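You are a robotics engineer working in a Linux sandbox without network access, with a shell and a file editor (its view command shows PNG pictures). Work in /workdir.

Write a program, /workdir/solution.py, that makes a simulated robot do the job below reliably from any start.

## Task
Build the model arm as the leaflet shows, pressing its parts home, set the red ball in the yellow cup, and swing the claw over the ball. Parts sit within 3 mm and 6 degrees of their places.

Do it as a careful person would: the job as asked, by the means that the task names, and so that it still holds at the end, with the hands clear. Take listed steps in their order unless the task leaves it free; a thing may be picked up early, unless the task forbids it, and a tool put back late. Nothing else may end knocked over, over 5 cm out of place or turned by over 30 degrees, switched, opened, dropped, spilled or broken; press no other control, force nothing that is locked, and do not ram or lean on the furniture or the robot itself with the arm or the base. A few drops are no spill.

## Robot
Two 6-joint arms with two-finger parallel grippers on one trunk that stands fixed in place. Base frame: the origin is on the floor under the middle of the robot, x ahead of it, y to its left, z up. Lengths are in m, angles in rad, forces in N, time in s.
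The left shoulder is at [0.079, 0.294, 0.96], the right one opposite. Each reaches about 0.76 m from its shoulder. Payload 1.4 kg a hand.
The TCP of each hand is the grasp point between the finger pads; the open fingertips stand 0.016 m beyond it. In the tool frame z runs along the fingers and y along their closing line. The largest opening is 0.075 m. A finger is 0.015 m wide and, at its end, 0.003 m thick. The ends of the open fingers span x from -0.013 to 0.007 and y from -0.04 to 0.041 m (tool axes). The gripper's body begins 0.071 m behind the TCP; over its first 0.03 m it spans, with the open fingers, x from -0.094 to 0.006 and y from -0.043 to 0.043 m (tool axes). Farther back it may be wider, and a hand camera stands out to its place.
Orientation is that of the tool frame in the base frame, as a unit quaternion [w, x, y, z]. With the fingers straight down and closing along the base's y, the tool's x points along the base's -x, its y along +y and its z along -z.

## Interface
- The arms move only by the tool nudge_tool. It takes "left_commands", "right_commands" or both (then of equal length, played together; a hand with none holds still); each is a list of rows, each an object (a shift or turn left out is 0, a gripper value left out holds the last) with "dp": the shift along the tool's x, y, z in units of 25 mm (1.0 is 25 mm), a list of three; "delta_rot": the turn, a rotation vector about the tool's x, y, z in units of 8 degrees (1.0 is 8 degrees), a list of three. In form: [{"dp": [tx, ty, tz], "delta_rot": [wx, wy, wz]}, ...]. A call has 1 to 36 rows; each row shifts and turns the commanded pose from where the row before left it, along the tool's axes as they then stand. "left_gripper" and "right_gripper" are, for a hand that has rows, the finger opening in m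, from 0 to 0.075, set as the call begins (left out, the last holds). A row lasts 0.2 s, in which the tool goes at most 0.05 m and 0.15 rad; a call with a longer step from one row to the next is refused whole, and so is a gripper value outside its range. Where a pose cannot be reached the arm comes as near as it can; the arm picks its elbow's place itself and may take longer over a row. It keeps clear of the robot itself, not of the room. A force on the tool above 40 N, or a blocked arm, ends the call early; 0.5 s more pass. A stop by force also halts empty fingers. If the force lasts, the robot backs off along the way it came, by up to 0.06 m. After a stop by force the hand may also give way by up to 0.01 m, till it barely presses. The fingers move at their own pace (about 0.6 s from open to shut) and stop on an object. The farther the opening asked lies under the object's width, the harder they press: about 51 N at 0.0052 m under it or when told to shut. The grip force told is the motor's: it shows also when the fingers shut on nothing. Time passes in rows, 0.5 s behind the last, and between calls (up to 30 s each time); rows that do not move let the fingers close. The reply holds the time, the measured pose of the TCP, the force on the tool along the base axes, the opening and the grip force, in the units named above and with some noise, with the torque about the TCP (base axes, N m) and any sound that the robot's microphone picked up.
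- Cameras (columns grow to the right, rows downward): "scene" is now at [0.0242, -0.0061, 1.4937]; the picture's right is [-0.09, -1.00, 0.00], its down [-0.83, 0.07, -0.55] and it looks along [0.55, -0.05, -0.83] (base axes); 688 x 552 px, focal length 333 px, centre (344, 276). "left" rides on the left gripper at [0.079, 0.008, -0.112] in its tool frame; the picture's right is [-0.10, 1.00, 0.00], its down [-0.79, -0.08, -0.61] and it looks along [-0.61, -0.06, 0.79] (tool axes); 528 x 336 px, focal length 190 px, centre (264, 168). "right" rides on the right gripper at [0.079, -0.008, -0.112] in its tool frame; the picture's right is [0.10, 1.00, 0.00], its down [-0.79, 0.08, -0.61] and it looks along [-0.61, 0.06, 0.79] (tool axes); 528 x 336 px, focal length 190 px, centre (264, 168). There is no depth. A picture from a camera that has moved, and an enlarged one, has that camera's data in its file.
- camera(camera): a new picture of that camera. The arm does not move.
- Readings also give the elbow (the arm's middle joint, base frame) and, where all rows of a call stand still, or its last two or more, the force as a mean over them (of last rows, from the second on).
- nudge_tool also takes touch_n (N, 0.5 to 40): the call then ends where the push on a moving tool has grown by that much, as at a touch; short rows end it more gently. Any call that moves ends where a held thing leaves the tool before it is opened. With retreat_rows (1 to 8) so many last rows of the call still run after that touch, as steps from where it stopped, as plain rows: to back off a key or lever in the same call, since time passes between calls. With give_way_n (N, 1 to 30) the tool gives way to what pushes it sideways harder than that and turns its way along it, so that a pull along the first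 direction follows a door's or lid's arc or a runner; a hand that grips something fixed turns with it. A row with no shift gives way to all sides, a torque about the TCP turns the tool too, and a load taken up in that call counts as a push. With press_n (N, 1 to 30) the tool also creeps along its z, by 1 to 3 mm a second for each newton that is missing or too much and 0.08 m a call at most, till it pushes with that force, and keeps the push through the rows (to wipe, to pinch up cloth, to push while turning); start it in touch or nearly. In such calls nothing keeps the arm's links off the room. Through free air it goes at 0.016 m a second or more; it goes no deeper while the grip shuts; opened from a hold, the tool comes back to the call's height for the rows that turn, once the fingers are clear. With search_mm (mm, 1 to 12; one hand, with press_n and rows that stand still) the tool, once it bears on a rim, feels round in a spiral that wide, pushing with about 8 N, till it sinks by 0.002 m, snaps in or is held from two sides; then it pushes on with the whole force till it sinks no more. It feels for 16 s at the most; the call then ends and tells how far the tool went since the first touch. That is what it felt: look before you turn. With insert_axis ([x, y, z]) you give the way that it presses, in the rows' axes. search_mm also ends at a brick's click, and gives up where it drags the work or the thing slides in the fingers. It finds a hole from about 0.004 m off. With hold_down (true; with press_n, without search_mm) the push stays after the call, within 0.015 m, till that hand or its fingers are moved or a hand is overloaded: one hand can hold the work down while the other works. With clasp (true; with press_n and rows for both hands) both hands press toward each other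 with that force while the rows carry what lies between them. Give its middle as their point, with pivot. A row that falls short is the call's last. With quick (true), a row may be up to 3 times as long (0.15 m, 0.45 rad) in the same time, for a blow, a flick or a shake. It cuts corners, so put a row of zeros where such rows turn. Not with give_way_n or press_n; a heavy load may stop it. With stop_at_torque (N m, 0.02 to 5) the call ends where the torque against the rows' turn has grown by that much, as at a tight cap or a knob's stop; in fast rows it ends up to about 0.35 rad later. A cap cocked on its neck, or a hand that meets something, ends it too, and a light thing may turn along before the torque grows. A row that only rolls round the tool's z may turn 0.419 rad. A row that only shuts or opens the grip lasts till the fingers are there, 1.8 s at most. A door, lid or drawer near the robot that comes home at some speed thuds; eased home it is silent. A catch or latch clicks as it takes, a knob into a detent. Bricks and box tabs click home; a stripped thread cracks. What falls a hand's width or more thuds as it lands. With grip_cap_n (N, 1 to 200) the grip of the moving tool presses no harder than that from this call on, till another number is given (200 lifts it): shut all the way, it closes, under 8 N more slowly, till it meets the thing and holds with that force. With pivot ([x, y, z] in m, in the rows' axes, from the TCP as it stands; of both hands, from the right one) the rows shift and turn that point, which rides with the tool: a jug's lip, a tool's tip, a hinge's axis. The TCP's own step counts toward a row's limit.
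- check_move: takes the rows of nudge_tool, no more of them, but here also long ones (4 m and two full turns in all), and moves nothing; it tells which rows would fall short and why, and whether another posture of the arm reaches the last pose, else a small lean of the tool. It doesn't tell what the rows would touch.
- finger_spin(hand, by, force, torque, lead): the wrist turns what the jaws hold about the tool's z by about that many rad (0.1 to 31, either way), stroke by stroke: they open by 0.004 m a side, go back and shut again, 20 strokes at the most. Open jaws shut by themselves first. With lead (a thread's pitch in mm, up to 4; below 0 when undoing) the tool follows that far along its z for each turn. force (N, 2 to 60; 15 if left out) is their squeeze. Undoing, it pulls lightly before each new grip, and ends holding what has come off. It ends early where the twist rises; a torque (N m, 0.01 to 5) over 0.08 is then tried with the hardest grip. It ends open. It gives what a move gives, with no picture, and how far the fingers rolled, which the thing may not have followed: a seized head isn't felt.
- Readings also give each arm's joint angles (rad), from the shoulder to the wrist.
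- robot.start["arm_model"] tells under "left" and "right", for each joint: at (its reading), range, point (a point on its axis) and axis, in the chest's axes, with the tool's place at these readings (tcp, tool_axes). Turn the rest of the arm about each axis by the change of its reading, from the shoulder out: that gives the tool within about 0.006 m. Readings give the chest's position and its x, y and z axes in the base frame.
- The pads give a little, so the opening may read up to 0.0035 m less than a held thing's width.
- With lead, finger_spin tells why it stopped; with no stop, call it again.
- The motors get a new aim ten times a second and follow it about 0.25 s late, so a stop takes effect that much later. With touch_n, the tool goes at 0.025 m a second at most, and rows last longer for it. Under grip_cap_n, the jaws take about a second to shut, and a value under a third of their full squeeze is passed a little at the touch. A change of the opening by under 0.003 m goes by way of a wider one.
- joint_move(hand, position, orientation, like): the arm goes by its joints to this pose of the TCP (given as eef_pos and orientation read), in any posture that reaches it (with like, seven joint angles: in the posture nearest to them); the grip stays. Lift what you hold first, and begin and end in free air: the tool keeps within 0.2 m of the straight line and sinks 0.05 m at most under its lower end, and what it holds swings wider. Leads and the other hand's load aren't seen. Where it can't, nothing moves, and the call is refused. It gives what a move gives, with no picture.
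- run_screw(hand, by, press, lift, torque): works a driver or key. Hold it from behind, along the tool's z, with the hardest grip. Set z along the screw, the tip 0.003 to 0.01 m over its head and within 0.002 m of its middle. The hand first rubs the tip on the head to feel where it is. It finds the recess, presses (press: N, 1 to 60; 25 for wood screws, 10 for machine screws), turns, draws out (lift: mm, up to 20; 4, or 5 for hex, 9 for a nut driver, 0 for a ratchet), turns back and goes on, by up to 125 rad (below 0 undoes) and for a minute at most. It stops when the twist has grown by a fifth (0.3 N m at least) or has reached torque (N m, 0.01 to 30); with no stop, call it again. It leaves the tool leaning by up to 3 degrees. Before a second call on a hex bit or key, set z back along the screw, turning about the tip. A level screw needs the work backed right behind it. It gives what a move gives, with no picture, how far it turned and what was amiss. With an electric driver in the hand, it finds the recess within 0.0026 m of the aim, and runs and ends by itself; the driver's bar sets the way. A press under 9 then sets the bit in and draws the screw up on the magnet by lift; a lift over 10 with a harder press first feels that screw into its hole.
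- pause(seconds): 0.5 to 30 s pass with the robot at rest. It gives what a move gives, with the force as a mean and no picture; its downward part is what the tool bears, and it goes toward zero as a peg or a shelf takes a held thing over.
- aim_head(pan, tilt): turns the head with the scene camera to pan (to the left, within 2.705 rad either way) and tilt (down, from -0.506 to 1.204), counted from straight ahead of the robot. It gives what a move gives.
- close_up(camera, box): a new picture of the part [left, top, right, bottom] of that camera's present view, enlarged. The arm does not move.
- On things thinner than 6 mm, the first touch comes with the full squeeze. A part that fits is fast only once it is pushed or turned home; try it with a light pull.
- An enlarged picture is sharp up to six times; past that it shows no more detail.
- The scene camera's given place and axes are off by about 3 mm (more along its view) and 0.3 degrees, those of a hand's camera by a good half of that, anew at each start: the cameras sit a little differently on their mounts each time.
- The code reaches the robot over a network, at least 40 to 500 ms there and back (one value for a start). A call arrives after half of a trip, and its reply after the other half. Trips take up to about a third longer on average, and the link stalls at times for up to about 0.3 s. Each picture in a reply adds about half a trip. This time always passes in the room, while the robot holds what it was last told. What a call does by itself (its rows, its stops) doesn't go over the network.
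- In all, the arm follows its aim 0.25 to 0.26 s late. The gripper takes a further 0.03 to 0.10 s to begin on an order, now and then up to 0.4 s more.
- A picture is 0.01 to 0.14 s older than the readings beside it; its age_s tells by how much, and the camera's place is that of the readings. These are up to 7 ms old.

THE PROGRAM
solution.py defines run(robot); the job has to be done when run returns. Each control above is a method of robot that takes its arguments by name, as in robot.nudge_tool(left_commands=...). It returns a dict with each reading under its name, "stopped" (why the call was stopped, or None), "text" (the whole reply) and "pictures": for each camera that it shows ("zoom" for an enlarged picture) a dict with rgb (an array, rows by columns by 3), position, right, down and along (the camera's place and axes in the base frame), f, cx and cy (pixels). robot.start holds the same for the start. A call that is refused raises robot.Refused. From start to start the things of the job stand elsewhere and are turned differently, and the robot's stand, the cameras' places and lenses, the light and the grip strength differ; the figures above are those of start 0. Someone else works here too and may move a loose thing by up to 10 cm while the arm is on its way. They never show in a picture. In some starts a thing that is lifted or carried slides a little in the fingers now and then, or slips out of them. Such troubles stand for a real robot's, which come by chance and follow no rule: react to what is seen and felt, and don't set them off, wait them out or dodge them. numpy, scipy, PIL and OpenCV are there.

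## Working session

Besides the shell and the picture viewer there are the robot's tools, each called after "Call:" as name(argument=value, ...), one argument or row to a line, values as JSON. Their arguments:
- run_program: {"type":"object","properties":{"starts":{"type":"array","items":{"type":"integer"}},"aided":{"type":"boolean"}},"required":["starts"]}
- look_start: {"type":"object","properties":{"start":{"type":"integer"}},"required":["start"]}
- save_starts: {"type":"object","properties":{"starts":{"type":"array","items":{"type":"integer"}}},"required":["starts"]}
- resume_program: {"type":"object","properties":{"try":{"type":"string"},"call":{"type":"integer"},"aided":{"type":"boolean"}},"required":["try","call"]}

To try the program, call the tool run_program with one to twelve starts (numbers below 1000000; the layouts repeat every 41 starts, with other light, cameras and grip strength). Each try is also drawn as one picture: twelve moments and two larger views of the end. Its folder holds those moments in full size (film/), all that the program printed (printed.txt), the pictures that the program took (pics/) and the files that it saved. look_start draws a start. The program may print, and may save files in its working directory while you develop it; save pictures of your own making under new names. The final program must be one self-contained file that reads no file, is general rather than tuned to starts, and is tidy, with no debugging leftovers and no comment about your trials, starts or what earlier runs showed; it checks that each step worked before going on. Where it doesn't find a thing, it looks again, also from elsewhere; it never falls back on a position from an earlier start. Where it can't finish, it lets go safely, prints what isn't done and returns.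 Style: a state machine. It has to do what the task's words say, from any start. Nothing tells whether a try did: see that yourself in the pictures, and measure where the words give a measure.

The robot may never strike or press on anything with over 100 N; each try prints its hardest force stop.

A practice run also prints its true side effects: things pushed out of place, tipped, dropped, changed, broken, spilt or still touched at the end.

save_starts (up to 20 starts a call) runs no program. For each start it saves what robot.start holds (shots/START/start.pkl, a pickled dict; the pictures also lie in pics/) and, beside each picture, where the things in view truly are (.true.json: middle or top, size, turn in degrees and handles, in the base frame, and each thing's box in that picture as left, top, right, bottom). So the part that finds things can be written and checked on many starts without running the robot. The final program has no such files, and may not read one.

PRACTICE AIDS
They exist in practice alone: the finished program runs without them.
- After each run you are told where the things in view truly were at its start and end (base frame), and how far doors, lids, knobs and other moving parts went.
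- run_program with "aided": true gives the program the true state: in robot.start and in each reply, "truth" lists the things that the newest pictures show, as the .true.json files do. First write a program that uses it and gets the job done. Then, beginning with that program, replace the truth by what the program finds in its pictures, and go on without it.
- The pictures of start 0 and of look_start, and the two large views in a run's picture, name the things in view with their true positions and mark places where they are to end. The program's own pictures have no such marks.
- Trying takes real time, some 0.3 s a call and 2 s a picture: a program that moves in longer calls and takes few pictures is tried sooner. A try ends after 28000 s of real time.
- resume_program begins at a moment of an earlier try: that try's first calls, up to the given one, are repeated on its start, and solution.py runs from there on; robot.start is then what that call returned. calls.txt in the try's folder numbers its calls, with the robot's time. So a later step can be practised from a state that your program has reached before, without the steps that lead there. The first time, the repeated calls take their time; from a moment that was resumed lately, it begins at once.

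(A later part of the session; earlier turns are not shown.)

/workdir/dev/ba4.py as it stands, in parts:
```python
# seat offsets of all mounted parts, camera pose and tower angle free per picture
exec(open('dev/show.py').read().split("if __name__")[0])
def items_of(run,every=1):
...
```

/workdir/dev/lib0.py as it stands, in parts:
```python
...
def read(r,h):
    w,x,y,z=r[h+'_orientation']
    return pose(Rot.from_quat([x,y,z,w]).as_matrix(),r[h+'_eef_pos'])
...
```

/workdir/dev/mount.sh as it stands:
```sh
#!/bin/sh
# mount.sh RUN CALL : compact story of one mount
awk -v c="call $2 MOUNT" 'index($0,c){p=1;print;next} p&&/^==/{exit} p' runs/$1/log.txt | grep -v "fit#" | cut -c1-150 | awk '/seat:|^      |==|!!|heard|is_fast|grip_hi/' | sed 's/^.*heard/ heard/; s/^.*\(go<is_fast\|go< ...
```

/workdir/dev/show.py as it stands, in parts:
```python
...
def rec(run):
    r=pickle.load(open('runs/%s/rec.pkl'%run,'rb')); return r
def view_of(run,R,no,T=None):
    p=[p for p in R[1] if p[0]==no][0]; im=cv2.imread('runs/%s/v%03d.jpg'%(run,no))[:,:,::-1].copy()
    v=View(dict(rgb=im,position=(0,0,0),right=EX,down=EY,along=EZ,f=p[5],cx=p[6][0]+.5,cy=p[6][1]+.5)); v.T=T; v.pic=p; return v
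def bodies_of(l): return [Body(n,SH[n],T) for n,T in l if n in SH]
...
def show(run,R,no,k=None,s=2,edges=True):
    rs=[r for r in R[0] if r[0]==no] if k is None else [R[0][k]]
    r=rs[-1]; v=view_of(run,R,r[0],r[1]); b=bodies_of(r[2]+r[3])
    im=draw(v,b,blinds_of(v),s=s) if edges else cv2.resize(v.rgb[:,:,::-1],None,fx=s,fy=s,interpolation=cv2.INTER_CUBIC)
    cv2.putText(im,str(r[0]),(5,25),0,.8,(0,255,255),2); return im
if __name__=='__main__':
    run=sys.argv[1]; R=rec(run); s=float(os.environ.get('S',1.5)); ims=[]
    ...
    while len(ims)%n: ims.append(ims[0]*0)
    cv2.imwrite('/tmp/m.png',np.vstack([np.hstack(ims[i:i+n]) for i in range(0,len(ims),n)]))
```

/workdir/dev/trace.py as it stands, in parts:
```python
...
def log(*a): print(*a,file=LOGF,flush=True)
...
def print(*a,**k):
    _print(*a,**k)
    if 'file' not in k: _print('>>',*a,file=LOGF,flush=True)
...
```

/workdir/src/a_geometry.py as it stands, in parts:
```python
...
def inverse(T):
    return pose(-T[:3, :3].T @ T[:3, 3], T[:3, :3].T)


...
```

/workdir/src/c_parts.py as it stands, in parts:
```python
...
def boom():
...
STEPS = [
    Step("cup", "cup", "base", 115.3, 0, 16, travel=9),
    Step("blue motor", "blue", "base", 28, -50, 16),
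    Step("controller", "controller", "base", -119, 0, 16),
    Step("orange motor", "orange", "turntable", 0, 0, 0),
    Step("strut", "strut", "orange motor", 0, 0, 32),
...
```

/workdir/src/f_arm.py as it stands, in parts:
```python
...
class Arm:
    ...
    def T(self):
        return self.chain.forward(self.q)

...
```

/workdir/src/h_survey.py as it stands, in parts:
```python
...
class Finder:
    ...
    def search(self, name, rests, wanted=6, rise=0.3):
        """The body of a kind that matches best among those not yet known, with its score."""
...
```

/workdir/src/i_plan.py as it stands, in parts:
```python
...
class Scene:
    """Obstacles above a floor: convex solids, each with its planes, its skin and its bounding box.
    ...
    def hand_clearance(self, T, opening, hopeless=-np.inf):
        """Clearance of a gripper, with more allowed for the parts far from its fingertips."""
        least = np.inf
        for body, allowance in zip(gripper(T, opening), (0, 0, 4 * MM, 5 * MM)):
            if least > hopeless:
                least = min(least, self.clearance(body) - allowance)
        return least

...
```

```bash
cd /workdir && W=300 dev/mount.sh 023_start11 372;  W=300 dev/mount.sh 023_start11 476; W=300 dev/mount.sh 023_start15 887; grep -n "fit#" runs/023_start11/log.txt | awk -F: '$1>733 && $1<790' | cut -c1-110 | head -20
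```

```text
== 679 call 372 MOUNT jaw R(572,-222,151)t30/g42 c1.1 route 1.1; 
 OFF [1.9 0.3 53.3 | 0.3 0.3 -0.2] grip [2.6 -0.4 -0.2 | -0.0 -0.8 -0.2]; 
 OFF [1.7 -0.2 10.5 | 0.0 -0.3 -0.3] grip [2.4 -0.2 -0.5 | 0.2 -0.2 0.0]; 
 OFF [1.2 1.0 13.7 | 0.4 -0.5 0.3] grip [2.6 -0.2 -0.5 | 0.1 -0.4 -0.1]; l1.0  [ 0.1 -0.2 6.9]; l3.0  [ 0.2 -0.4 6.7]; w1.2  [ 0.5 -0.9 7.4]; w2.4  [0. 1.1 7.5]; 
 OFF [-0.3 -1.0 8.5 | -0.3 -0.2 -0.4] grip [2.7 0.1 -0.6 | 0.2 -0.4 -0.0]; 
 OFF [0.4 -0.5 16.5 | -0.1 -0.0 -0.1] grip [2.5 -0.2 -0.5 | 0.2 -0.5 -0.2]; l1.0  [-0.3 0.2 7.1]; l3.0  [-0.2 0.4 6.9]; w1.2  [0.1 0.5 7.5]; w2.4  [0.2 0.2 7.5]; 
 OFF [-0.3 0.1 8.2 | 0.1 -0.2 -0.5] grip [2.3 -0.2 -0.5 | 0.1 -0.3 0.2]; 
 OFF [0.5 0.3 18.2 | 0.2 -0.3 -0.1] grip [2.6 -0.3 -0.5 | 0.2 -0.4 -0.2]; 
 OFF [2.6 0.1 16.5 | 0.1 -0.6 -0.5] grip [2.9 -0.1 -0.6 | 0.2 -0.3 0.1]; l1.0  [ 0.2 -0.4 7.1]; l3.0  [ 0.4 -0.6 6.9]; w1.2  [0.5 0.7 7.5]; w2.4  [0.8 0.6 7.6]; 
 OFF [1.7 -0.1 8.1 | 0.1 -0.2 -0.1] grip [2.4 -0.1 -0.5 | 0.2 -0.2 0.1]; 
 OFF [-0.7 -0.4 11.8 | 0.3 0.6 -0.1] grip [2.6 0.1 -0.7 | 0.2 -0.4 -0.0]; 
 OFF [-0.9 0.3 15.3 | 0.5 0.3 -0.7] grip [3.2 -0.0 -0.6 | 0.1 -0.3 0.2]; l1.0  [-0. 0.2 7.5]; l3.0  [ 0.1 -0.1 6.8]; w1.2  [0. 1.4 7.6]; w2.4  [ 0.4 -0.2 7.5]; 
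 OFF [-1.2 -0.2 8.2 | 0.2 0.0 0.1] grip [2.5 -0.0 -0.6 | 0.2 -0.3 0.0]; 
 OFF [-1.6 -0.3 15.0 | 0.2 0.2 0.1] grip [2.5 -0.2 -0.5 | 0.2 -0.3 -0.0]; 
 OFF [0.5 0.7 16.2 | 0.6 -0.3 -0.0] grip [2.6 -0.2 -0.5 | 0.1 -0.3 -0.1]; l1.0  [ 0. -0.4 7.2]; l3.0  [-0.1 -0.1 7. ]; w1.2  [0.4 1.2 7.7]; w2.4  [0.3 0.8 7.6]; 
 OFF [-0.1 0.9 8.3 | -0.0 0.1 -0.3] grip [2.6 0.1 -0.6 | 0.2 -0.4 -0.0]; 
 OFF [-0.6 1.2 17.5 | 0.0 0.4 -0.0] grip [2.6 -0.2 -0.6 | 0.2 -0.4 -0.2]; 
 OFF [1.2 -0.6 17.8 | -0.5 -0.0 -0.1] grip [2.5 -0.4 -0.5 | 0.1 -0.4 -0.3]; l1.0  [0.2 0.2 6.6]; l3.0  [0.6 0.2 6.4]; w1.2  [ 0.8 -0.3 7.2]; w2.4  [0.6 0.7 7.2]; 
 OFF [0.2 -1.5 8.3 | -0.2 -0.2 -0.3] grip [2.6 0.0 -0.6 | 0.3 -0.3 -0.1];!! Trouble: the left jaw does not go home;

== 820 call 476 MOUNT jaw R(573,-220,151)t30/g42 c1.0 route 4.0; 
 OFF [-1.6 1.4 47.5 | -0.1 1.0 0.1] grip [2.6 -0.3 -0.4 | 0.0 -0.7 -0.1]; 
 OFF [0.1 -4.0 11.8 | -0.2 -0.0 -0.1] grip [2.7 2.7 -2.0 | 0.4 -0.2 -0.0]; 
 OFF [0.7 0.2 12.9 | 1.1 -0.0 0.4] grip [2.7 2.7 -2.1 | 0.5 -0.2 -0.0]; l1.0  [-0.4 1.2 6.8]; l3.0  [-1. 1. 1.4]; p2  [-0.7 -0.2 -0.4]; p2  [-0.6 0.4 -0.5]; p4  [-0.1 -0.4 -0.7]; p6  [ 0.1 0.1 -0.5];

== 1458 call 887 MOUNT jaw R(478,-320,151)t9/g42 c0.1 route 0.1; 
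 OFF [1.6 -2.3 52.5 | -0.4 -0.3 -0.0] grip [-0.9 -0.2 -0.2 | 0.2 0.8 0.6]; 
 OFF [0.8 -0.2 16.9 | -0.4 -1.2 -0.4] grip [-0.8 -0.4 -0.4 | -0.2 0.6 0.7]; l1.0  [-0.9 -0.3 6.2]; l3.0  [-0.9 -0.5 5.8]; w1.2  [ 1.1 -0.3 5.8]; w2.4  [ 2.3 -0.1 5.6]; 
 OFF [0.8 0.3 6.1 | 0.7 -0.3 -0.5] grip [-0.8 -0.5 -0.5 | -0.2 0.5 0.7]; 
 OFF [2.9 0.1 17.9 | 0.9 -0.7 -0.4] grip [-0.8 -0.6 -0.6 | -0.3 0.5 0.6]; l1.0  [ 0.1 -0.3 7.2]; l3.0  [-0.1 0.4 6.4]; w1.2  [ 0.7 -0. 6. ]; w2.4  [2.1 1.9 5.8]; 
 OFF [0.7 0.5 6.2 | 0.3 -0.4 -0.7] grip [-0.8 -0.4 -0.4 | -0.1 0.4 0.6]; 
 OFF [0.2 0.2 16.4 | 0.4 -0.3 -0.7] grip [-0.8 -0.6 -0.6 | -0.2 0.4 0.5]; 
 OFF [2.7 0.7 16.5 | 0.6 -0.7 -0.4] grip [-0.7 -0.7 -0.7 | -0.3 0.4 0.6]; l1.0  [0.2 0.2 6.7]; l3.0  [0.1 0.4 6.5]; w1.2  [0.9 0.3 6.1]; w2.4  [1.9 1.3 5.9]; 
 OFF [0.6 0.6 6.1 | 0.3 -0.5 -0.8] grip [-0.9 -0.4 -0.4 | -0.1 0.3 0.5]; 
 OFF [-0.1 0.4 14.7 | 0.5 -0.3 -0.9] grip [-0.8 -0.6 -0.7 | -0.3 0.3 0.5]; l1.0  [-0.4 -0.3 9.3]; l3.0  [-0.3 0.4 9.2]; w1.2  [ 0.2 -1.3 9.6]; w2.4  [1. 0.3 9.5]; 
 OFF [-0.9 -0.2 10.1 | -0.1 -0.7 -0.1] grip [-0.8 -0.5 -0.5 | -0.2 0.3 0.5]; 
 OFF [-1.5 -0.7 15.2 | -0.1 -0.4 -0.2] grip [-0.7 -0.7 -0.7 | -0.4 0.3 0.5]; 
 OFF [0.5 0.6 15.1 | 0.3 -1.0 -0.1] grip [-0.8 -0.6 -0.6 | -0.3 0.2 0.4]; l1.0  [-0.4 -1. 6.8]; l3.0  [-0.5 -1.7 6.5]; w1.2  [ 2.2 -0.2 5.8]; w2.4  [ 3. -0.4 5.8]; 
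 OFF [0.6 0.8 5.9 | -0.1 -0.6 -0.8] grip [-0.9 -0.4 -0.4 | -0.2 0.2 0.5]; 
 OFF [-0.5 0.6 15.3 | 0.1 -0.4 -0.9] grip [-0.8 -0.6 -0.5 | -0.2 0.2 0.5]; 
 OFF [-0.3 -1.4 14.2 | -0.6 -0.4 -0.2] grip [-0.8 -0.5 -0.6 | -0.2 0.2 0.5]; l1.0  [-0.2 1. 9.3]; l3.0  [-0.4 1.5 8.5]; w1.2  [1.9 1.9 6. ]; w2.4  [2.4 2.1 5.9]; 
 OFF [0.7 0.6 6.1 | 0.6 -0.4 -0.5] grip [-0.8 -0.5 -0.5 | -0.1 0.2 0.5];!! Trouble: the right jaw does not go home;

735:     fit#96/378 find_load jaw [-2.4 1.1 0.0 | 0.7 0.5 0.2] m0.83 n92
736:     fit#96/379 find_self 11 [-1.3 -0.4 -0.4 | 0.4 -0.1 0.0] m0.83 n751
737:     fit#96/380 find_seat boom [0.0 0.1 -0.0 | 0.1 -0.2 0.1] m0.85 n434
740:     fit#97/381 find_load jaw [-2.3 0.9 0.2 | 0.2 0.1 -0.0] m0.60 n55
741:     fit#97/382 find_self 11 [-0.1 0.2 0.3 | 0.0 -0.3 0.3] m0.76 n388
742:     fit#97/383 find_seat boom [-0.2 -0.3 0.4 | -0.3 -0.4 -0.1] m0.74 n316
750:     fit#98/384 find_load jaw [-2.5 0.9 0.2 | 0.4 0.3 0.1] m0.73 n57
751:     fit#98/385 find_self 11 [-0.2 -0.7 0.1 | 0.1 -0.0 -0.1] m0.74 n387
752:     fit#98/386 find_seat boom [-0.1 -0.3 0.4 | -0.3 -0.4 -0.2] m0.73 n329
766:     fit#99/387 find_load jaw [-2.7 0.7 0.4 | 0.3 0.3 0.0] m0.67 n56
767:     fit#99/388 find_self 11 [-0.2 1.4 -0.6 | 0.0 -0.1 0.3] m0.75 n355
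768:     fit#99/389 find_seat boom [-0.0 -0.1 0.2 | -0.2 -0.2 -0.2] m0.73 n293
771:     fit#100/390 find_load jaw [-2.4 0.9 0.2 | 0.4 0.4 0.2] m0.75 n60
772:     fit#100/391 find_self 11 [-0.3 0.2 0.5 | 0.1 0.0 0.1] m0.75 n402
773:     fit#100/392 find_seat boom [-0.1 -0.3 0.3 | -0.3 -0.3 -0.3] m0.71 n344
786:     fit#101/393 find_load jaw [-2.3 0.8 0.2 | 0.3 0.2 -0.2] m0.64 n56
787:     fit#101/394 find_self 11 [0.3 0.1 -0.3 | 0.0 -0.1 0.3] m0.76 n350
788:     fit#101/395 find_seat boom [0.0 -0.2 0.1 | -0.2 -0.2 -0.3] m0.73 n295
```

```bash
cd /workdir && sed -n 1790,1830p runs/023_start15/log.txt | cut -c1-170; grep -n "fit#" runs/023_start11/log.txt | awk -F: '$1>911 && $1<935' | cut -c1-110 | head -12
```

```text
== 1458 call 887 MOUNT jaw R(478,-320,151)t9/g42 c0.1 route 0.1
   1471 r travel<hover<fit_part n40 at [ 478.6 -321.7  959.5] miss [-1.4 0.6 1.7 | -0.2 0.4 0.1] w22.9 F [2.5, 0.0, 0.7] 
     fit#181/783 find_load jaw [-0.5 0.8 0.2 | 0.7 0.4 -0.6] m0.95 n103
     fit#181/784 find_self 5 [-0.5 0.8 -1.7 | 0.0 0.3 -0.0] m0.80 n427
     fit#181/785 find_model 8 [-0.0 0.0 0.0 | -0.0 -0.0 0.1] m0.79 n851
     fit#181/786 find_seat boom [-0.4 0.7 -0.3 | 0.1 -0.2 -0.3] m0.94 n272
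    seat: part is off [1.6 -2.3 52.5 | -0.4 -0.3 -0.0] swing 20.5 grip [-0.9 -0.2 -0.2 | 0.2 0.8 0.6]
   1474 r go<align<fit_part n8 at [ 478.4 -319.9  925. ] miss [-0.5 -0.5 -0.3 | 0.0 0.4 -0.0] w22.9 F [0.5, 0.1, -0.5] 
     fit#182/787 find_load jaw [-0.6 0.6 0.4 | 0.4 0.6 -0.7] m0.92 n103
     fit#182/788 find_self 5 [0.3 0.5 -0.5 | -0.1 0.1 0.1] m0.83 n380
     fit#182/789 find_model 8 [-0.0 0.0 0.0 | -0.0 -0.0 0.1] m0.68 n608
     fit#182/790 find_seat boom [-0.2 0.4 -0.2 | 0.3 -0.1 -0.1] m0.89 n248
    seat: part is off [0.8 -0.2 16.9 | -0.4 -1.2 -0.4] swing 20.5 grip [-0.8 -0.4 -0.4 | -0.2 0.6 0.7]
   1476 r lean<find_pegs<fit_part n2 at [ 476.9 -320.5  914.9]  w22.9 F [-3.1, 0.0, 1.4] 
      lean 1.0 N part-point [-0.9 -0.3  6.2]
   1477 r lean<find_pegs<fit_part n2 at [ 477.  -320.7  914.4]  w22.9 F [-5.9, -0.3, 2.4] 
      lean 3.0 N part-point [-0.9 -0.5  5.8]
   1481 r wiggle<find_pegs<fit_part n18 at [ 478.8 -320.8  914.5]  w22.9 F [-1.9, 1.3, 2.7] 
      wiggle 1.2 N part-point [ 1.1 -0.3  5.8]
   1485 r wiggle<find_pegs<fit_part n18 at [ 479.9 -320.8  914.2]  w22.9 F [1.5, 0.7, 3.3] 
      wiggle 2.4 N part-point [ 2.3 -0.1  5.6]
   1486 r relax<fit_part<mount n1 at [ 480.  -320.7  914.2]  w22.9 F [-0.8, 0.1, 0.8] 
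     fit#183/791 find_load jaw [-0.6 0.6 0.5 | 0.3 0.6 -0.7] m0.91 n104
     fit#183/792 find_self 5 [0.1 -0.5 -0.4 | -0.0 0.0 -0.0] m0.83 n399
     fit#183/793 find_model 8 [-0.0 0.0 0.0 | -0.0 -0.0 0.5] m0.74 n527
     fit#183/794 find_seat boom [-0.1 0.0 -0.2 | 0.4 -0.1 -0.1] m0.88 n224
    seat: part is off [0.8 0.3 6.1 | 0.7 -0.3 -0.5] swing 21.0 grip [-0.8 -0.5 -0.5 | -0.2 0.5 0.7]
   1488 r go<fit_part<mount n5 at [ 482.  -320.1  926.5] miss [-2.1 -0.2 -2.0 | 0.0 0.5 -0.0] w22.9 F [2.2, 0.0, 0.2] 
     fit#184/795 find_load jaw [-0.7 0.6 0.6 | 0.3 0.7 -0.6] m0.92 n104
     fit#184/796 find_self 5 [0.1 -0.2 0.1 | -0.0 0.0 -0.0] m0.84 n360
     fit#184/797 find_model 8 [-0.0 0.0 0.0 | -0.0 -0.0 0.0] m0.68 n556
     fit#184/798 find_seat boom [-0.2 0.5 -0.1 | 0.2 -0.2 -0.0] m0.87 n251
    seat: part is off [2.9 0.1 17.9 | 0.9 -0.7 -0.4] swing 21.0 grip [-0.8 -0.6 -0.6 | -0.3 0.5 0.6]
   1490 r line_up<align<fit_part n3 at [ 481.6 -320.2  926.3] miss [-1.3 0.2 0.1 | -0.1 0.2 0.0] w22.9 F [-1.2, 0.4, -0.8] 
   1491 r line_up<align<fit_part n3 at [ 479.3 -319.7  926.6] miss [1.0 -0.4 -0.3 | 0.0 -0.2 -0.0] w22.9 F [0.8, 1.0, -0.5] 
   1493 r line_up<align<fit_part n3 at [ 481.2 -320.6  926.5] miss [-0.8 0.5 0.1 | 0.1 0.2 0.0] w22.9 F [0.2, 0.2, 0.1] 
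   1494 r line_up<align<fit_part n3 at [ 479.4 -320.8  926.6] miss [0.9 0.5 -0.1 | 0.0 -0.2 -0.3] w22.9 F [1.0, -0.4, 0.3] 
   1495 r line_up<align<fit_part n3 at [ 481.1 -320.   926.5] miss [-0.8 -0.2 0.1 | 0.3 0.2 0.0] w22.9 F [2.0, -0.1, 1.3] 
   1496 r line_up<align<fit_part n3 at [ 481.1 -320.5  926.5] miss [-0.7 0.5 0.0 | -0.1 0.2 -0.1] w22.9 F [2.9, 0.2, 0.1] 
   1497 r lean<find_pegs<fit_part n2 at [ 479.7 -320.4  915.8]  w22.9 F [-2.0, 1.2, 1.0] 
      lean 1.0 N part-point [ 0.1 -0.3  7.2]
913:     fit#114/432 find_load jaw [-2.4 1.0 0.2 | 0.6 0.4 0.1] m0.85 n92
914:     fit#114/433 find_self 11 [-0.3 -0.4 -0.2 | 0.3 0.0 0.1] m0.84 n731
915:     fit#114/434 find_seat boom [0.1 0.1 -0.1 | 0.1 -0.2 0.1] m0.87 n429
918:     fit#115/435 find_load jaw [-2.3 0.8 0.2 | 0.1 0.1 0.0] m0.58 n55
919:     fit#115/436 find_load jaw [-1.8 -2.3 1.6 | -0.2 0.1 0.0] m0.82 n56
920:     fit#115/437 find_load jaw [-2.8 -3.7 5.5 | -0.1 0.1 0.1] m0.79 n56
921:     fit#115/438 find_load jaw [-0.8 -1.3 -1.4 | -0.4 0.3 -0.1] m0.27 n61
922:     fit#115/439 find_load jaw [0.2 1.2 3.0 | -0.0 0.1 0.2] m0.30 n59
923:     fit#115/440 find_load jaw [-4.8 -6.9 2.7 | -0.1 0.1 0.1] m0.72 n56
924:     fit#115/441 find_load jaw [-5.5 -7.9 6.2 | 0.1 0.1 0.1] m0.55 n56
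925:     fit#115/442 find_load jaw [-0.3 -0.5 -3.3 | -0.5 0.3 -0.0] m0.32 n63
926:     fit#115/443 find_load jaw [-0.8 -1.1 -0.1 | 0.0 0.1 -0.1] m0.31 n62
```

```bash
cd /workdir && python3 - <<'E'
exec(open('dev/show.py').read().replace("if __name__=='__main__':","if 0:"))
ims=[]
for run,k,e in (('023_start11',432,1),('023_start11',435,0),('023_start11',435,1),('023_start11',436,1),('023_start15',794,0),('023_start15',794,1)):
    R=rec(run); im=show(run,R,None,k,3,e); h,w=im.shape[:2]; ims.append(im[int(h*.25):int(h*.25)+560,int(w*.25):int(w*.25)+800])
cv2.imwrite('/tmp/m.png',np.vstack([np.hstack(ims[i:i+2]) for i in range(0,6,2)]))
E
```

```text
(no output)
```

View /tmp/m.png

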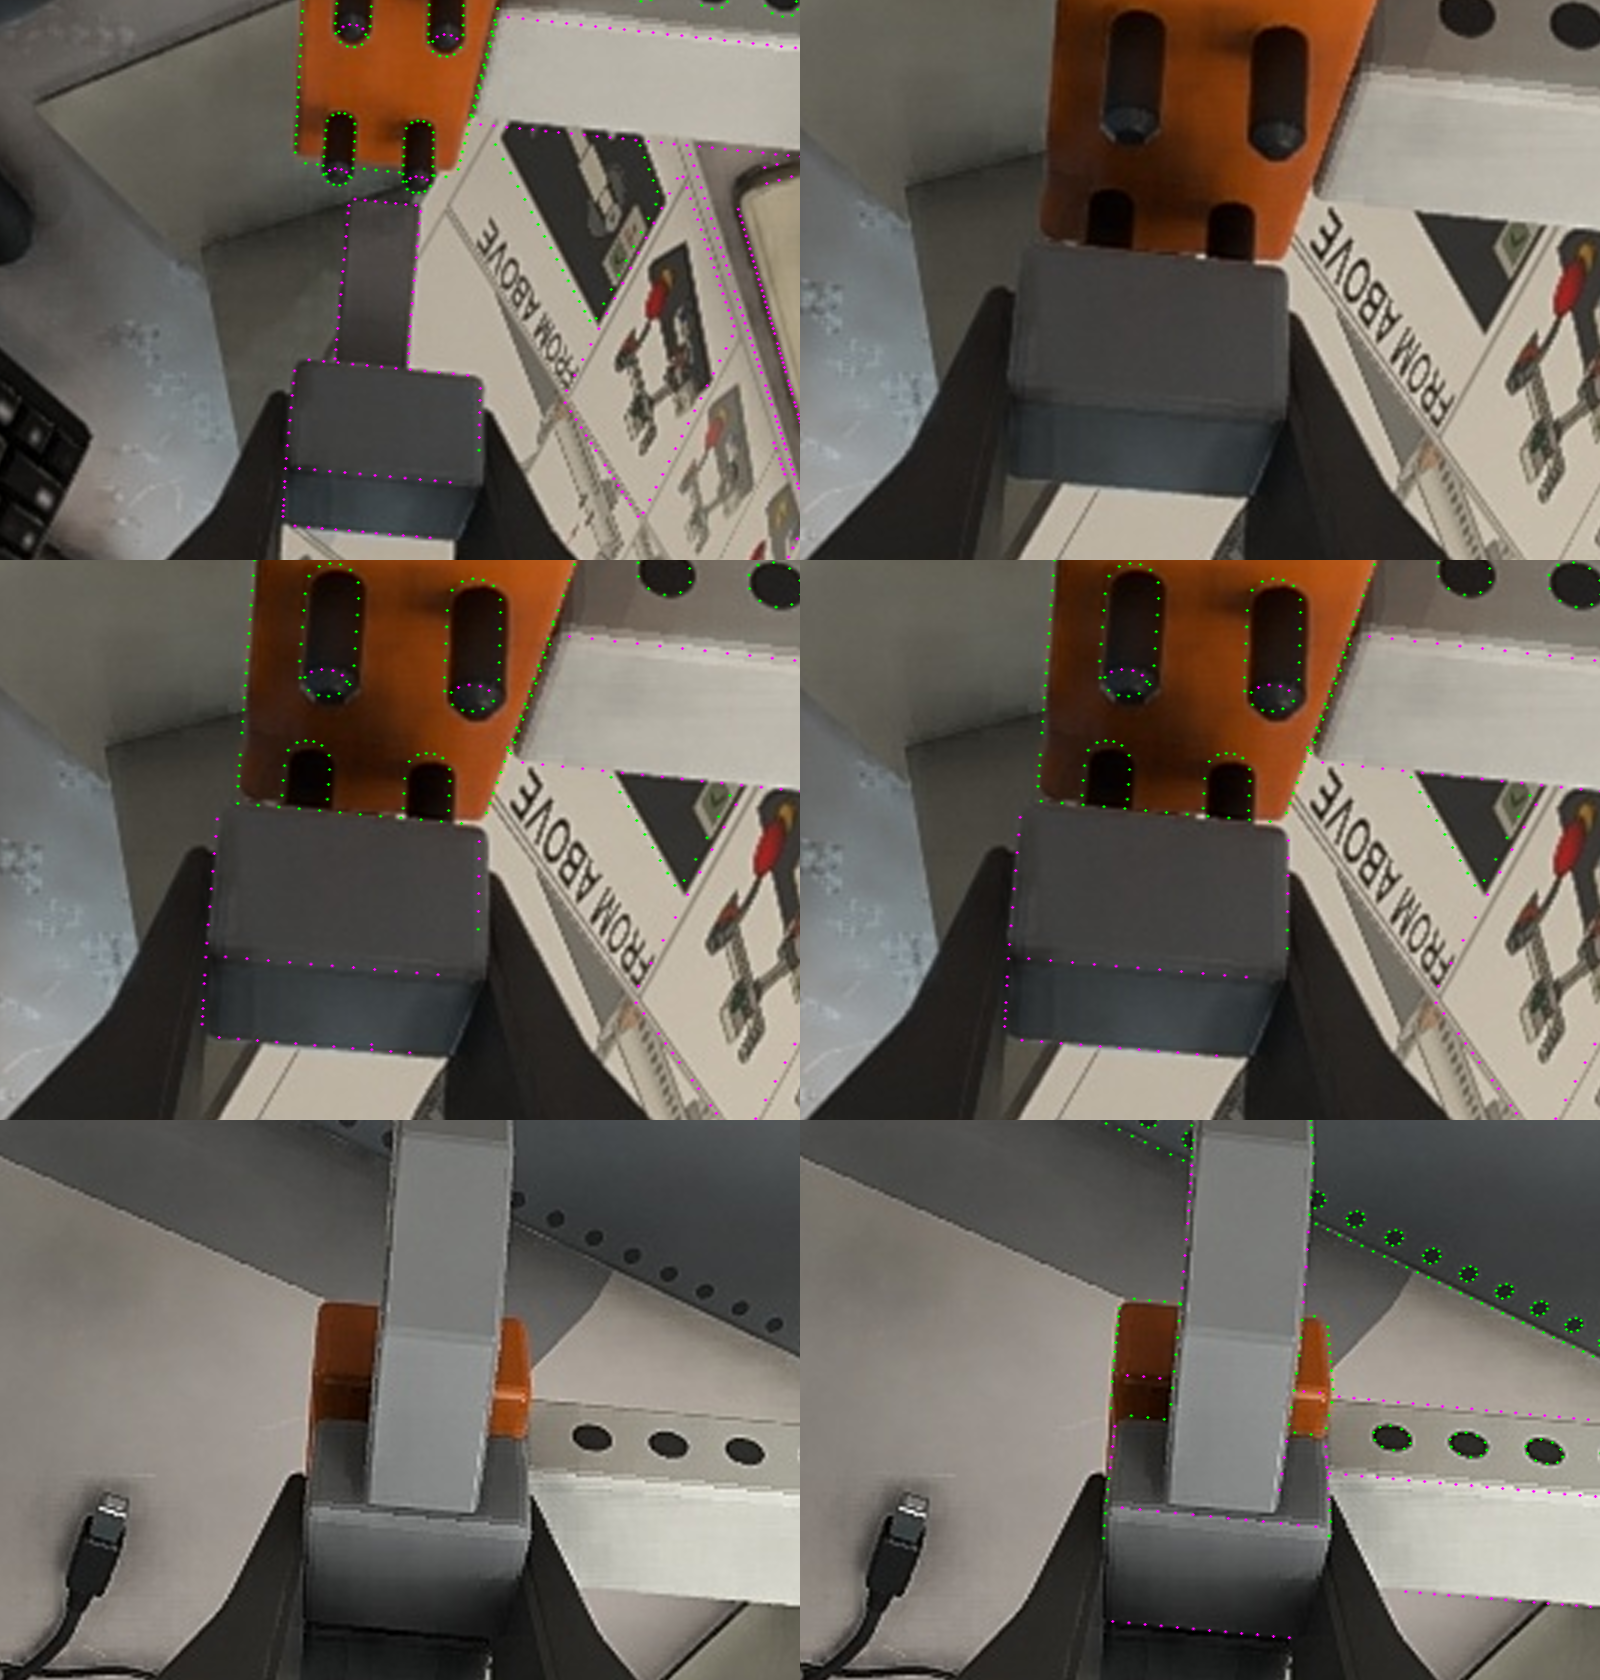

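```bash
cd /workdir && cat > dev/heights.py <<'E'
import re,sys,glob
kind=sys.argv[2]
for d in sorted(sum([glob.glob('runs/%s_*'%r) for r in sys.argv[1].split(',')],[])):
    txt=open(d+'/log.txt').read()
    for blk in re.split(r'\n(?===)',txt):
        m=re.match(r'== \d+ call (\d+) MOUNT (\w+) (\S+)',blk)
        if m and m[2]==kind:
            seq=[]
            for l in blk.split('\n'):
                q=re.match(r' +(lean|wiggle|press) ([\d.]+) N part-point \[(.*)\]',l)
                if q: seq.append((' |' if q[1]=='lean' and float(q[2])<1.5 else '')+q[1][0]+'%.0f'%float(q[3].split()[2]))
                if 'heard' in l: seq.append('*'+re.search(r'heard: (\w+)',l)[1])
            print(d[5:],m[1],re.sub(r'\(.*\)','',m[3]),' '.join(seq)[:200],'FAIL' if '!!' in blk else '')
E
python3 dev/heights.py 023,022,021 jaw
```

```text
022_start13 599 Rt44/g42  |l4 p1 p1 p0 p-1 
022_start14 516 Rt30/g42  |l4 p-1 p-1 p-1 p-2 
022_start14 562 Rt38/g42  |l6 l2 p1 p1 p1 
022_start17 363 Rt45/g42  |l10 l9 w10 w10  |l3 p-0 p-0 p-1 p-2 
022_start17 405 Rt39/g42  |l2 p-1 p-1 p0 p-1 
022_start18 445 Rt60/g42  FAIL
022_start18 460 Rt60/g42  FAIL
022_start18 476 Rt60/g42  FAIL
022_start18 492 Rt60/g42  FAIL
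022_start18 508 Rt60/g42  FAIL
022_start18 524 Rt60/g42  FAIL
022_start18 538 Rt60/g42  FAIL
022_start18 554 Rt59/g42  FAIL
022_start18 570 Rt60/g42  FAIL
022_start4 483 Rt28/g42  |l2 p-0 p0 p-1 p-1 
022_start4 515 Rt40/g42  |l11 l11 w11 w11  |l5 p0 p-0 p-0 p0 
022_start6 497 Rt44/g42  |l9 l4 p-0 p-1 p-1 p-0 
023_start0 382 Rt45/g42  |l2 p-0 p-0 p-0 p-0 
023_start0 454 Rt39/g42  |l11 l12 w12 w11  |l10 l10 w10 w10  |l10 l10 w10 w10  |l9 l9 w9 w9  |l9 l9 w9 w9  |l9 l9 w9 w9 FAIL
023_start0 540 Rt39/g42  |l11 l11 w11 w11  |l9 l9 w9 w9  |l8 l8 w8 w8  |l0 p-4 p-4 p-4 p-4 *thud 
023_start0 648 Rt59/g30  |l11 l12 w11 w0 p0 p0 p0 
023_start1 463 Rt20/g42  |l8 l8 w9 w8  |l9 l8 w8 w-0 p-0 p-2 p0 p-1 
023_start1 572 Rt38/g42  |l5 p0 p-1 p-2 p-0 
023_start11 372 Rt30/g42  |l7 l7 w7 w8  |l7 l7 w8 w8  |l7 l7 w8 w8  |l8 l7 w8 w8  |l7 l7 w8 w8  |l7 l6 w7 w7 FAIL
023_start11 476 Rt30/g42  |l7 l1 p-0 p-0 p-1 p-0 
023_start11 566 Rt30/g42  |l7 l0 p0 p-1 p-1 p-1 
023_start12 458 Rt38/g42  |l5 p-1 p-2 p-1 p-2 
023_start12 508 Rt37/g42  |l4 p-0 p0 p0 p-0 
023_start13 314 Rt44/g42  |l-0 p0 p-1 p-0 
023_start13 346 Rt38/g42  |l3 p0 p2 p1 p-0 
023_start15 774 Rt29/g42  |l9 l9 w9 w9  |l7 l-2 p-1 p-2 p-2 
023_start15 887 Rt9/g42  |l6 l6 w6 w6  |l7 l6 w6 w6  |l7 l6 w6 w6  |l9 l9 w10 w10  |l7 l6 w6 w6  |l9 l8 w6 w6 FAIL
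023_start15 979 Rt10/g42  |l6 l6 w6 w6 
023_start16 558 Rt44/g42  |l-1 p-0 p-1 p-1 
023_start16 611 Rt30/g42  |l42 l42 w43 w43  |l32 l31 w37 w37  |l34 l33 w42 w43 FAIL
023_start16 676 Rt31/g42  |l4 p-1 p1 p-2 p-0 p-3 p-2 
023_start18 442 Rt37/g42  |l7 l6 w-2 p-1 p-4 p-1 p-2 
023_start18 482 Rt30/g42  |l-0 p1 p-2 p1 p0 
023_start2 477 Rt60/g42  |l8 l1 p-1 p-1 p-0 p-1 
023_start2 531 Rt37/g42  |l10 l4 p1 p-0 p0 p0 
023_start5 384 Rt29/g42  |l8 l8 w8 w9  |l9 l8 w9 w9  |l9 l1 p-2 p-1 p-1 p-3 
023_start5 479 Rt31/g42  |l5 p-0 p-0 p0 p-1 
023_start6 449 Rt19/g42  |l8 l4 p-1 p-1 p-1 p-1 
023_start6 476 Rt45/g42  |l12 l12 w12 w12  |l7 l4 p0 p-0 p0 p0 
023_start7 612 Rt38/g42  |l9 l9 w9 w-1 p-0 p-1 p-1 
023_start7 718 Rt10/g42  |l9 l9 w9 w9  |l8 l8 w2 p2 p1 p0 
```

```bash
cd /workdir && ls runs/023_start15 | grep -v "^v[0-9]" ; ls runs/023_start15/film; tail -12 runs/023_start15/log.txt | cut -c1-170; ls runs/023_start15/v*.jpg | tail -1
```

```text
calls.txt
film
film.png
log.txt
pics
printed.txt
rec.pkl
solution.py
00_0s.png
01_74s.png
02_116s.png
03_181s.png
04_274s.png
05_388s.png
06_588s.png
07_768s.png
08_955s.png
09_1176s.png
10_1375s.png
11_1640s.png
     fit#201/864 find_self 5 [-0.1 0.2 -0.0 | 0.0 0.0 0.0] m0.83 n356
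     fit#201/865 find_model 8 [-0.0 0.0 0.0 | -0.0 -0.0 0.1] m0.64 n557
     fit#201/866 find_seat boom [-0.2 0.6 -0.1 | 0.3 -0.1 -0.0] m0.92 n233
    seat: part is off [-0.8 0.2 15.4 | 0.4 0.3 -0.1] swing 24.7 grip [-0.8 -1.0 0.1 | 0.5 -0.1 0.2]
   1634 r line_up<align<fit_part n3 at [ 488.8 -315.9  925.1] miss [1.1 0.3 -0.1 | 0.1 -0.3 0.0] w23.1 F [1.7, 0.4, -0.7] 
   1635 r line_up<align<fit_part n3 at [ 490.5 -316.3  925.2] miss [-0.6 0.4 -0.1 | -0.0 0.2 0.0] w23.1 F [1.0, -0.8, -0.4] 
   1636 r line_up<align<fit_part n3 at [ 490.3 -316.7  925.3] miss [-0.5 0.5 -0.1 | -0.1 -0.0 0.1] w23.1 F [0.0, -0.3, -0.3] 
   1637 r line_up<align<fit_part n3 at [ 490.4 -316.9  925.1] miss [-0.1 1.0 0.2 | 0.3 -0.0 0.0] w23.1 F [-2.2, 0.4, -1.2] 
   1639 r line_up<align<fit_part n3 at [ 490.1 -314.9  925. ] miss [-0.1 -1.1 0.0 | -0.0 0.1 -0.0] w23.1 F [1.1, 0.0, 0.1] 
   1640 r line_up<align<fit_part n3 at [ 490.  -315.5  924.9] miss [0.0 -0.4 0.1 | -0.2 -0.1 -0.1] w23.1 F [-1.9, 0.1, 0.1] 
>> capped at 1000
>> calls 1001, time 1640, cpu 230
runs/023_start15/v201.jpg
```

```bash
cd /workdir && python3 - <<'E'
import cv2,numpy as np
a=cv2.imread('runs/023_start15/film.png'); print(a.shape)
b=cv2.imread('runs/023_start15/film/11_1640s.png'); print(b.shape)
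h=a.shape[0]
cv2.imwrite('/tmp/m.png',a[int(h*0.55):])
E
```

```text
(1000, 1280, 3)
(400, 640, 3)
```

View /tmp/m.png

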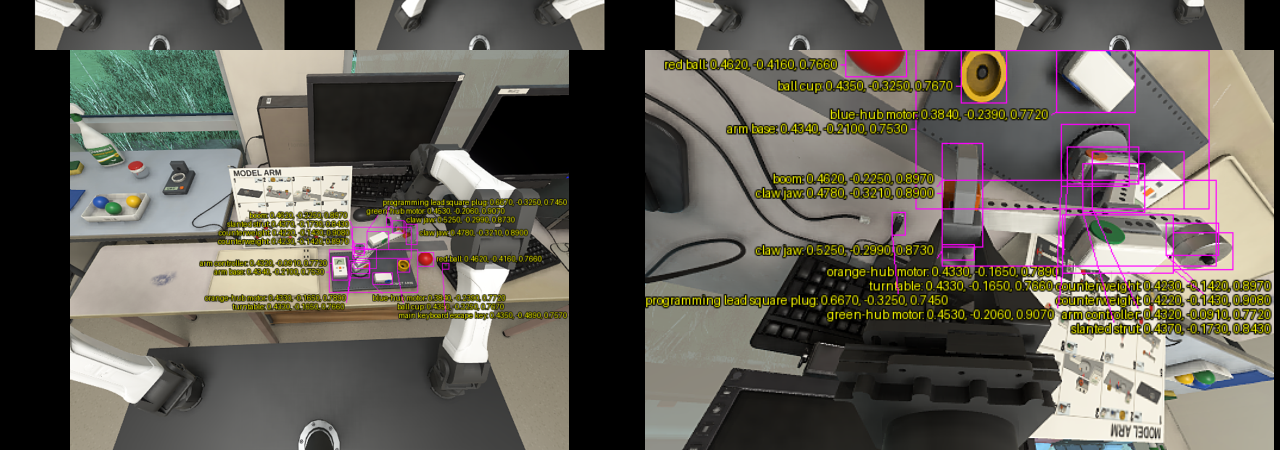

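```bash
cd /workdir && cat src/i_plan.py
```

```text
# ---------------------------------------------------------------------------------------------
# Planning: clearance, grasps and ways through the air
# ---------------------------------------------------------------------------------------------

class Scene:
    """Obstacles above a floor: convex solids, each with its planes, its skin and its bounding box.

    Distances are told only up to far.
    """

    def __init__(self, bodies, floor=-np.inf, far=0.04):
        self.floor, self.far, self.planes, self.skins, boxes = floor, far, [], [], []
        for body, solid in ((body, solid) for body in bodies for solid in body.shape.solids):
            normals, corners = solid["normals"] @ body.T[:3, :3].T, apply(body.T, solid["corners"])
            self.planes.append(np.column_stack([normals, solid["offsets"] + normals @ body.T[:3, 3]]))
            self.skins.append(np.column_stack([apply(body.T, solid["skin"][:, :3]), solid["skin"][:, 3]]))
            boxes.append([corners.min(0) - solid["fillet"], corners.max(0) + solid["fillet"]])
        self.low, self.high = np.array(boxes).reshape(-1, 2, 3).swapaxes(0, 1)

    def narrowed(self, level=-np.inf):
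        """The scene for close work, with only what stands out over a level."""
        scene = copy.copy(self)
        scene.far, scene.floor = 12 * MM, self.floor if level < self.floor else -np.inf
        scene.high = np.where(self.high[:, 2:] > level, self.high, -np.inf)
        return scene

    def near(self, points, radius):
        """The solids near some points, and the box in which they count."""
        low, high = points.min(0) - radius - self.far, points.max(0) + radius + self.far
        return np.flatnonzero(((self.low < high) & (self.high > low)).all(1)), low, high

    def distance(self, points, radii, near=None):
        """Least distance of some small spheres from the obstacles."""
        near = self.near(points, radii.max())[0] if near is None else near
        bottoms = points[:, 2] - radii
        least = min(self.far, bottoms.min() - self.floor)
        if len(near):
            planes, some = [self.planes[i] for i in near], bottoms <= self.high[near, 2].max() + self.far
            firsts, planes = np.cumsum([0] + list(map(len, planes[:-1]))), np.concatenate(planes)
            heights = np.maximum.reduceat(points[some] @ planes[:, :3].T - planes[:, 3], firsts, axis=1)
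            least = (heights - radii[some, None]).min(initial=least)
        return least

    def clearance(self, body):
        points, radii = skin(body), body.shape.skin[:, 3]
        near, low, high = self.near(points, radii.max())
        least = self.distance(points, radii, near)
        if len(near):
            theirs = np.concatenate([self.skins[i] for i in near])
            theirs = theirs[((theirs[:, :3] + theirs[:, 3:] > low) & (theirs[:, :3] - theirs[:, 3:] < high)).all(1)]
            least = (body.shape.distance(apply(inverse(body.T), theirs[:, :3])) - theirs[:, 3]).min(initial=least)
        return least

    def leaves_room(self, body, slack):
        cores = apply(body.T, [solid["middle"] for solid in body.shape.solids])
        return self.distance(cores, np.zeros(len(cores))) > 0 and self.clearance(body) > -slack

    def hand_clearance(self, T, opening, hopeless=-np.inf):
        """Clearance of a gripper, with more allowed for the parts far from its fingertips."""
        least = np.inf
        for body, allowance in zip(gripper(T, opening), (0, 0, 4 * MM, 5 * MM)):
            if least > hopeless:
                least = min(least, self.clearance(body) - allowance)
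        return least

    def arm_clearance(self, chain, q):
        spine = chain.spine(q)
        return self.distance(spine, np.full(len(spine), LIMB.ball))


def backed(T, distance):
    """The tool drawn back along its fingers."""
    T = T.copy()
    T[..., :3, 3] -= distance * T[..., :3, 2]
    return T


def raised(T, height):
    T = T.copy()
    T[..., 2, 3] += height
    return T


def outer(T, share=1.0):
    """The pose from which a grasp is approached."""
    return raised(backed(T, share * 0.03), share * 0.02)


def reach_cost(chain, poses, rise=12 * MM, least=0.06):
    """Cost of working at each pose, by the room that the joints have left there and above."""
    q, room = chain.solve(np.array([poses, raised(poses, rise), outer(poses)]))
    room = room.min(0)
    cost = 3 * np.maximum(1 - room / 0.3, 0) ** 2 + 0.1 * np.abs(q[0, ..., 5]) + 1.5 * (1 + poses[..., 2, 2]) ** 2
    return np.where(room > least, cost, np.inf)


def squeeze_cost(clearance, least=1 * MM):
    return np.inf if clearance < least else 4 * max(1 - clearance / (7 * MM), 0) ** 2


class Hold:
    """A grasp of a part that is at a pose, with the tool's pose T and what it costs an arm there."""

    def __init__(self, arm, grasp, part, T, cost=0.0, gape=None):
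        self.arm, self.grasp, self.part, self.T, self.cost, self.gape = arm, grasp, part, T, cost, gape

    def check(self, scene, itself, gaps, least):
        """Add the cost of passing the obstacles, for the best of the gaps beside the part."""
        T, best = raised(self.T, 2.5 * MM), np.inf
        whole, beside = scene.narrowed(), scene.narrowed(itself.low[:, 2].min() + 4 * MM)
        for spare, price in gaps:
            if price >= best:
                break
            gape = min(self.grasp.width + 2 * spare, 0.075)
            price += 0.5 * squeeze_cost(whole.hand_clearance(T, gape, least), least)
            cost = 0.0
            for share in (0, 0.4, 1.0):
                if price + cost < best:
                    cost = max(cost, squeeze_cost(beside.hand_clearance(outer(T, share), gape, least), least))
            if price + cost < best and itself.hand_clearance(self.T, gape, least) > least:
                best, self.gape = price + cost, gape
        if best < np.inf and scene.arm_clearance(self.arm.chain, self.arm.chain.solve(self.T)[0]) < least:
            best = np.inf
        self.cost += best


class Manner:
    """How a part may be held: the gaps beside it, and the leans and swivels of the tool, each with a cost.

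    A tool that is askew squares the part to its pads as it shuts, and lets it settle as it opens.
    Only a narrow part swivels between the pads; a wide one jams. A bold manner does with less margin.
    """

    def __init__(self, gaps, leans=(0,), swivels=(0,), bold=False):
        self.gaps, self.bold = [(spare * MM, cost) for spare, cost in gaps], bold
        self.askew = [(rot(EX * lean * DEG), rot(EZ * swivel * DEG), abs(lean) / 8 + abs(swivel) / 10)
                      for lean, swivel in itertools.product(leans, swivels)]


GAPS = [(9, 0.0), (5, 0.4), (3, 1.0)]
TAKING = {False: Manner([(9, 0.0), (5, 0.8)], (0, -12, 12), (0, -20, 20)),
          True: Manner(GAPS, (0, -12, 12, -22, 22), (0, -12, 12, -24, 24, -34, 34), True)}
LAYING = {bold: Manner(GAPS, (0, -14, 14), bold=bold) for bold in (False, True)}
FITTING = {bold: Manner(GAPS, bold=bold) for bold in (False, True)}
PASSING_GAPS = (6 * MM, 9 * MM)


def lowest(shape, T):
    return (apply(T, shape.skin[:, :3])[:, 2] - shape.skin[:, 3]).min()


def best_hold(arm, grasp, kind, T, scene, manner, rise=12 * MM):
    """The best way to have a part at T in a grasp, or None."""
    if (T @ grasp.T)[2, 2] > -0.2 and len(kind.turns) == 1:
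        return None
    askew = manner.askew if len(kind.turns) == 1 and kind.shape.radius < 0.08 else manner.askew[:1]
    askew = [each for each in askew if grasp.width < 32 * MM or each[1][0, 0] == 1]
    ways = [(T @ turn, *each) for turn in kind.turns for each in askew]
    tools = np.array([part @ grasp.T for part, *_ in ways])
    for tool, (_, lean, swivel, _) in zip(tools, ways):
        tip = apply(tool, 10 * MM * EZ)
        tool[:3, :3] = swivel @ tool[:3, :3] @ lean
        tool[:3, 3] = tip - 10 * MM * tool[:3, 2]
    least_room, least_gap = (0.02, -1.5 * MM) if grasp.taken or manner.bold else (0.06, 1 * MM)
    costs = reach_cost(arm.chain, tools, rise, least_room) + [each[-1] for each in ways]
    costs[tools[:, 2, 2] > -0.4] = np.inf
    best, itself = None, None
    for index in np.argsort(costs):
        if costs[index] >= (best.cost - 0.2 if best else np.inf):
            break
        itself = itself or Scene([Body("", kind.shape, T)], far=7 * MM)
        part, tool = ways[index][0], tools[index]
        if manner is LAYING[manner.bold]:
            tool = raised(tool, lowest(kind.shape, part) - lowest(kind.shape, tool @ inverse(grasp.T)))
        hold = Hold(arm, grasp, part, tool, costs[index])
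        hold.check(scene, itself, manner.gaps, least_gap)
        if hold.cost < (best.cost if best else np.inf):
            best = hold
    return best


def eased(corners, stride=0.085):
    """Joint angles along a chain of straight legs, with a gentle start and end."""
    corners = np.array(corners)
    lengths = np.abs(np.diff(corners, axis=0) * (1, 1, 1, 0.7, 0.7, 0.65)).max(1) + 1e-9
    marks = np.r_[0, np.cumsum(lengths)]
    count = int(marks[-1] / stride) + 3
    pace = np.minimum(np.minimum(np.arange(count), np.arange(count)[::-1]) + 1, 3.0)
    stops = np.cumsum(pace) / pace.sum() * marks[-1]
    return np.array([np.interp(stops, marks, corners[:, joint]) for joint in range(6)]).T


def way(arm, goal, scene):
    """A path of joint angles to the goal on which the arm and its load keep clear of the scene."""
    def clearance(q):
        T = arm.chain.forward(q)
        least = min(scene.hand_clearance(T, arm.opening), scene.arm_clearance(arm.chain, q))
        return min(least, scene.clearance(arm.load.at(T @ arm.grip))) if arm.load else least

    def lifted(q, by):
        return np.clip(q + by, arm.chain.limits[:, 0] + 0.08, arm.chain.limits[:, 1] - 0.08)

    lifts = np.array([(0, 0, 0, 0, 0, 0), (0, -0.12, 0, 0.06, 0, 0), (0, -0.28, 0.08, 0.1, 0, 0),
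                      (0, -0.5, 0.22, 0.15, 0, 0), (0, -0.8, 0.45, 0.15, 0, 0)])
    ends = np.array([arm.q, goal])
    at_ends = np.array([clearance(q) for q in ends]) - 1 * MM
    best = (-np.inf, None)
    for first, second in sorted(itertools.product(range(len(lifts)), repeat=2), key=sum):
        corners = [arm.q, lifted(arm.q, lifts[first]), lifted(goal, lifts[second]), goal]
        samples, worst = eased(corners, 0.05), np.inf
        for q in samples[np.argsort(np.arange(len(samples)) % 5)]:
            wanted = min(0.025, *(at_ends + 0.05 * np.linalg.norm(ends - q, axis=1)))
            worst = min(worst, clearance(q) - wanted)
            if worst <= best[0]:
                break
        if worst > best[0]:
            best = (worst, corners)
        if worst >= 0:
            break
    if best[0] < -0.02:
        raise Trouble(f"there is no free way for the {arm.hand} arm")
    return eased(best[1])
```

```bash
cd /workdir && cat > /tmp/t2.py <<'E'
exec(open('dev/show.py').read().replace("if __name__=='__main__':","if 0:"))
import re
for d in sorted(glob.glob('runs/023_*')+glob.glob('runs/022_*')):
    run=d[5:]; txt=open(d+'/log.txt').read(); R=None
    for blk in re.split(r'\n(?===)',txt):
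        m=re.match(r'== \d+ call (\d+) MOUNT jaw (\S+)',blk)
        ks=re.findall(r'fit#(\d+)/(\d+) find_load',blk)
        if m and ks and 'lean' in blk:
            R=R or rec(run); r=R[0][int(ks[-1][1])]; v=view_of(run,R,r[0],r[1])
            tool=v.T@inverse(v.pic[4]); G=inverse(r[2][0][1])@tool
            o=bodies_of(r[3]); boom=[b for b in o if b.name=='boom'][0]
            js=[b for b in o if b.name=='jaw' and b.T[2,3]>0.88]
            if js:
                seat=boom.T@STEPS[10].seat; T=seat@G
                print(run,m[1],m[2],'tool in jaw',(G[:3,3]*1000).round(1),'x',G[:3,0].round(2),'clear %.1f'%(1000*Scene(js).hand_clearance(T,0.024)))
E
python3 /tmp/t2.py
```

```text
022_start14 562 R(529,-334,151)t38/g42 tool in jaw [-0.7  5.5 18.7] x [ 0.    0.79 -0.62] clear 7.6
022_start17 405 R(601,-316,151)t39/g42 tool in jaw [ 0.9  6.3 20.6] x [-0.    0.79 -0.61] clear 8.4
022_start4 515 R(384,-184,151)t40/g42 tool in jaw [ 0.8 -5.9 18. ] x [-0.   -0.74 -0.67] clear 3.8
023_start0 454 R(597,-291,151)t39/g42 tool in jaw [ 1.3  5.4 18.2] x [ 0.01  0.78 -0.62] clear 7.5
023_start0 540 R(605,-287,151)t39/g42 tool in jaw [ 1.4  5.5 18.3] x [ 0.01  0.78 -0.63] clear 7.6
023_start0 648 R(647,-247,151)t59/g30 tool in jaw [ 1.6 36.1 -1.5] x [-0.01  0.52 -0.85] clear 35.0
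023_start1 572 R(612,-333,151)t38/g42 tool in jaw [ 1.4 -7.6 19.9] x [ 0.   -0.79 -0.62] clear 4.1
023_start11 566 R(559,-243,151)t30/g42 tool in jaw [-2.3  3.5 20. ] x [-0.    0.87 -0.49] clear 5.6
023_start12 508 R(595,-317,151)t37/g42 tool in jaw [-0.6  4.3 18.7] x [ 0.01  0.79 -0.61] clear 6.4
023_start13 346 R(590,-194,151)t38/g42 tool in jaw [ 0.4  6.7 20.3] x [-0.   0.8 -0.6] clear 8.8
023_start15 887 R(478,-320,151)t9/g42 tool in jaw [-0.8  1.3 19.3] x [-0.01  0.98 -0.18] clear 2.3
023_start15 979 R(489,-316,151)t10/g42 tool in jaw [-0.8  0.7 19.9] x [-0.    0.99 -0.17] clear 2.2
023_start16 611 R(590,-354,151)t30/g42 tool in jaw [ 0.8  3.3 30.3] x [-0.01 -0.86  0.51] clear 6.9
023_start16 676 R(584,-361,151)t31/g42 tool in jaw [ 0.7  4.3 30.5] x [ 0.   -0.86  0.51] clear 7.7
023_start18 482 R(612,-341,151)t30/g42 tool in jaw [-0.5  4.3 21.8] x [-0.    0.86 -0.5 ] clear 6.5
023_start5 479 R(566,-257,151)t31/g42 tool in jaw [ 2.1  3.3 18.2] x [-0.01  0.85 -0.53] clear 5.3
023_start6 476 R(485,-411,151)t45/g42 tool in jaw [ 0.1  6.6 19.3] x [-0.03  0.71 -0.71] clear 8.9
023_start7 718 R(480,-412,151)t10/g42 tool in jaw [-0.8  0.7 19.8] x [-0.    0.98 -0.18] clear 2.2
```

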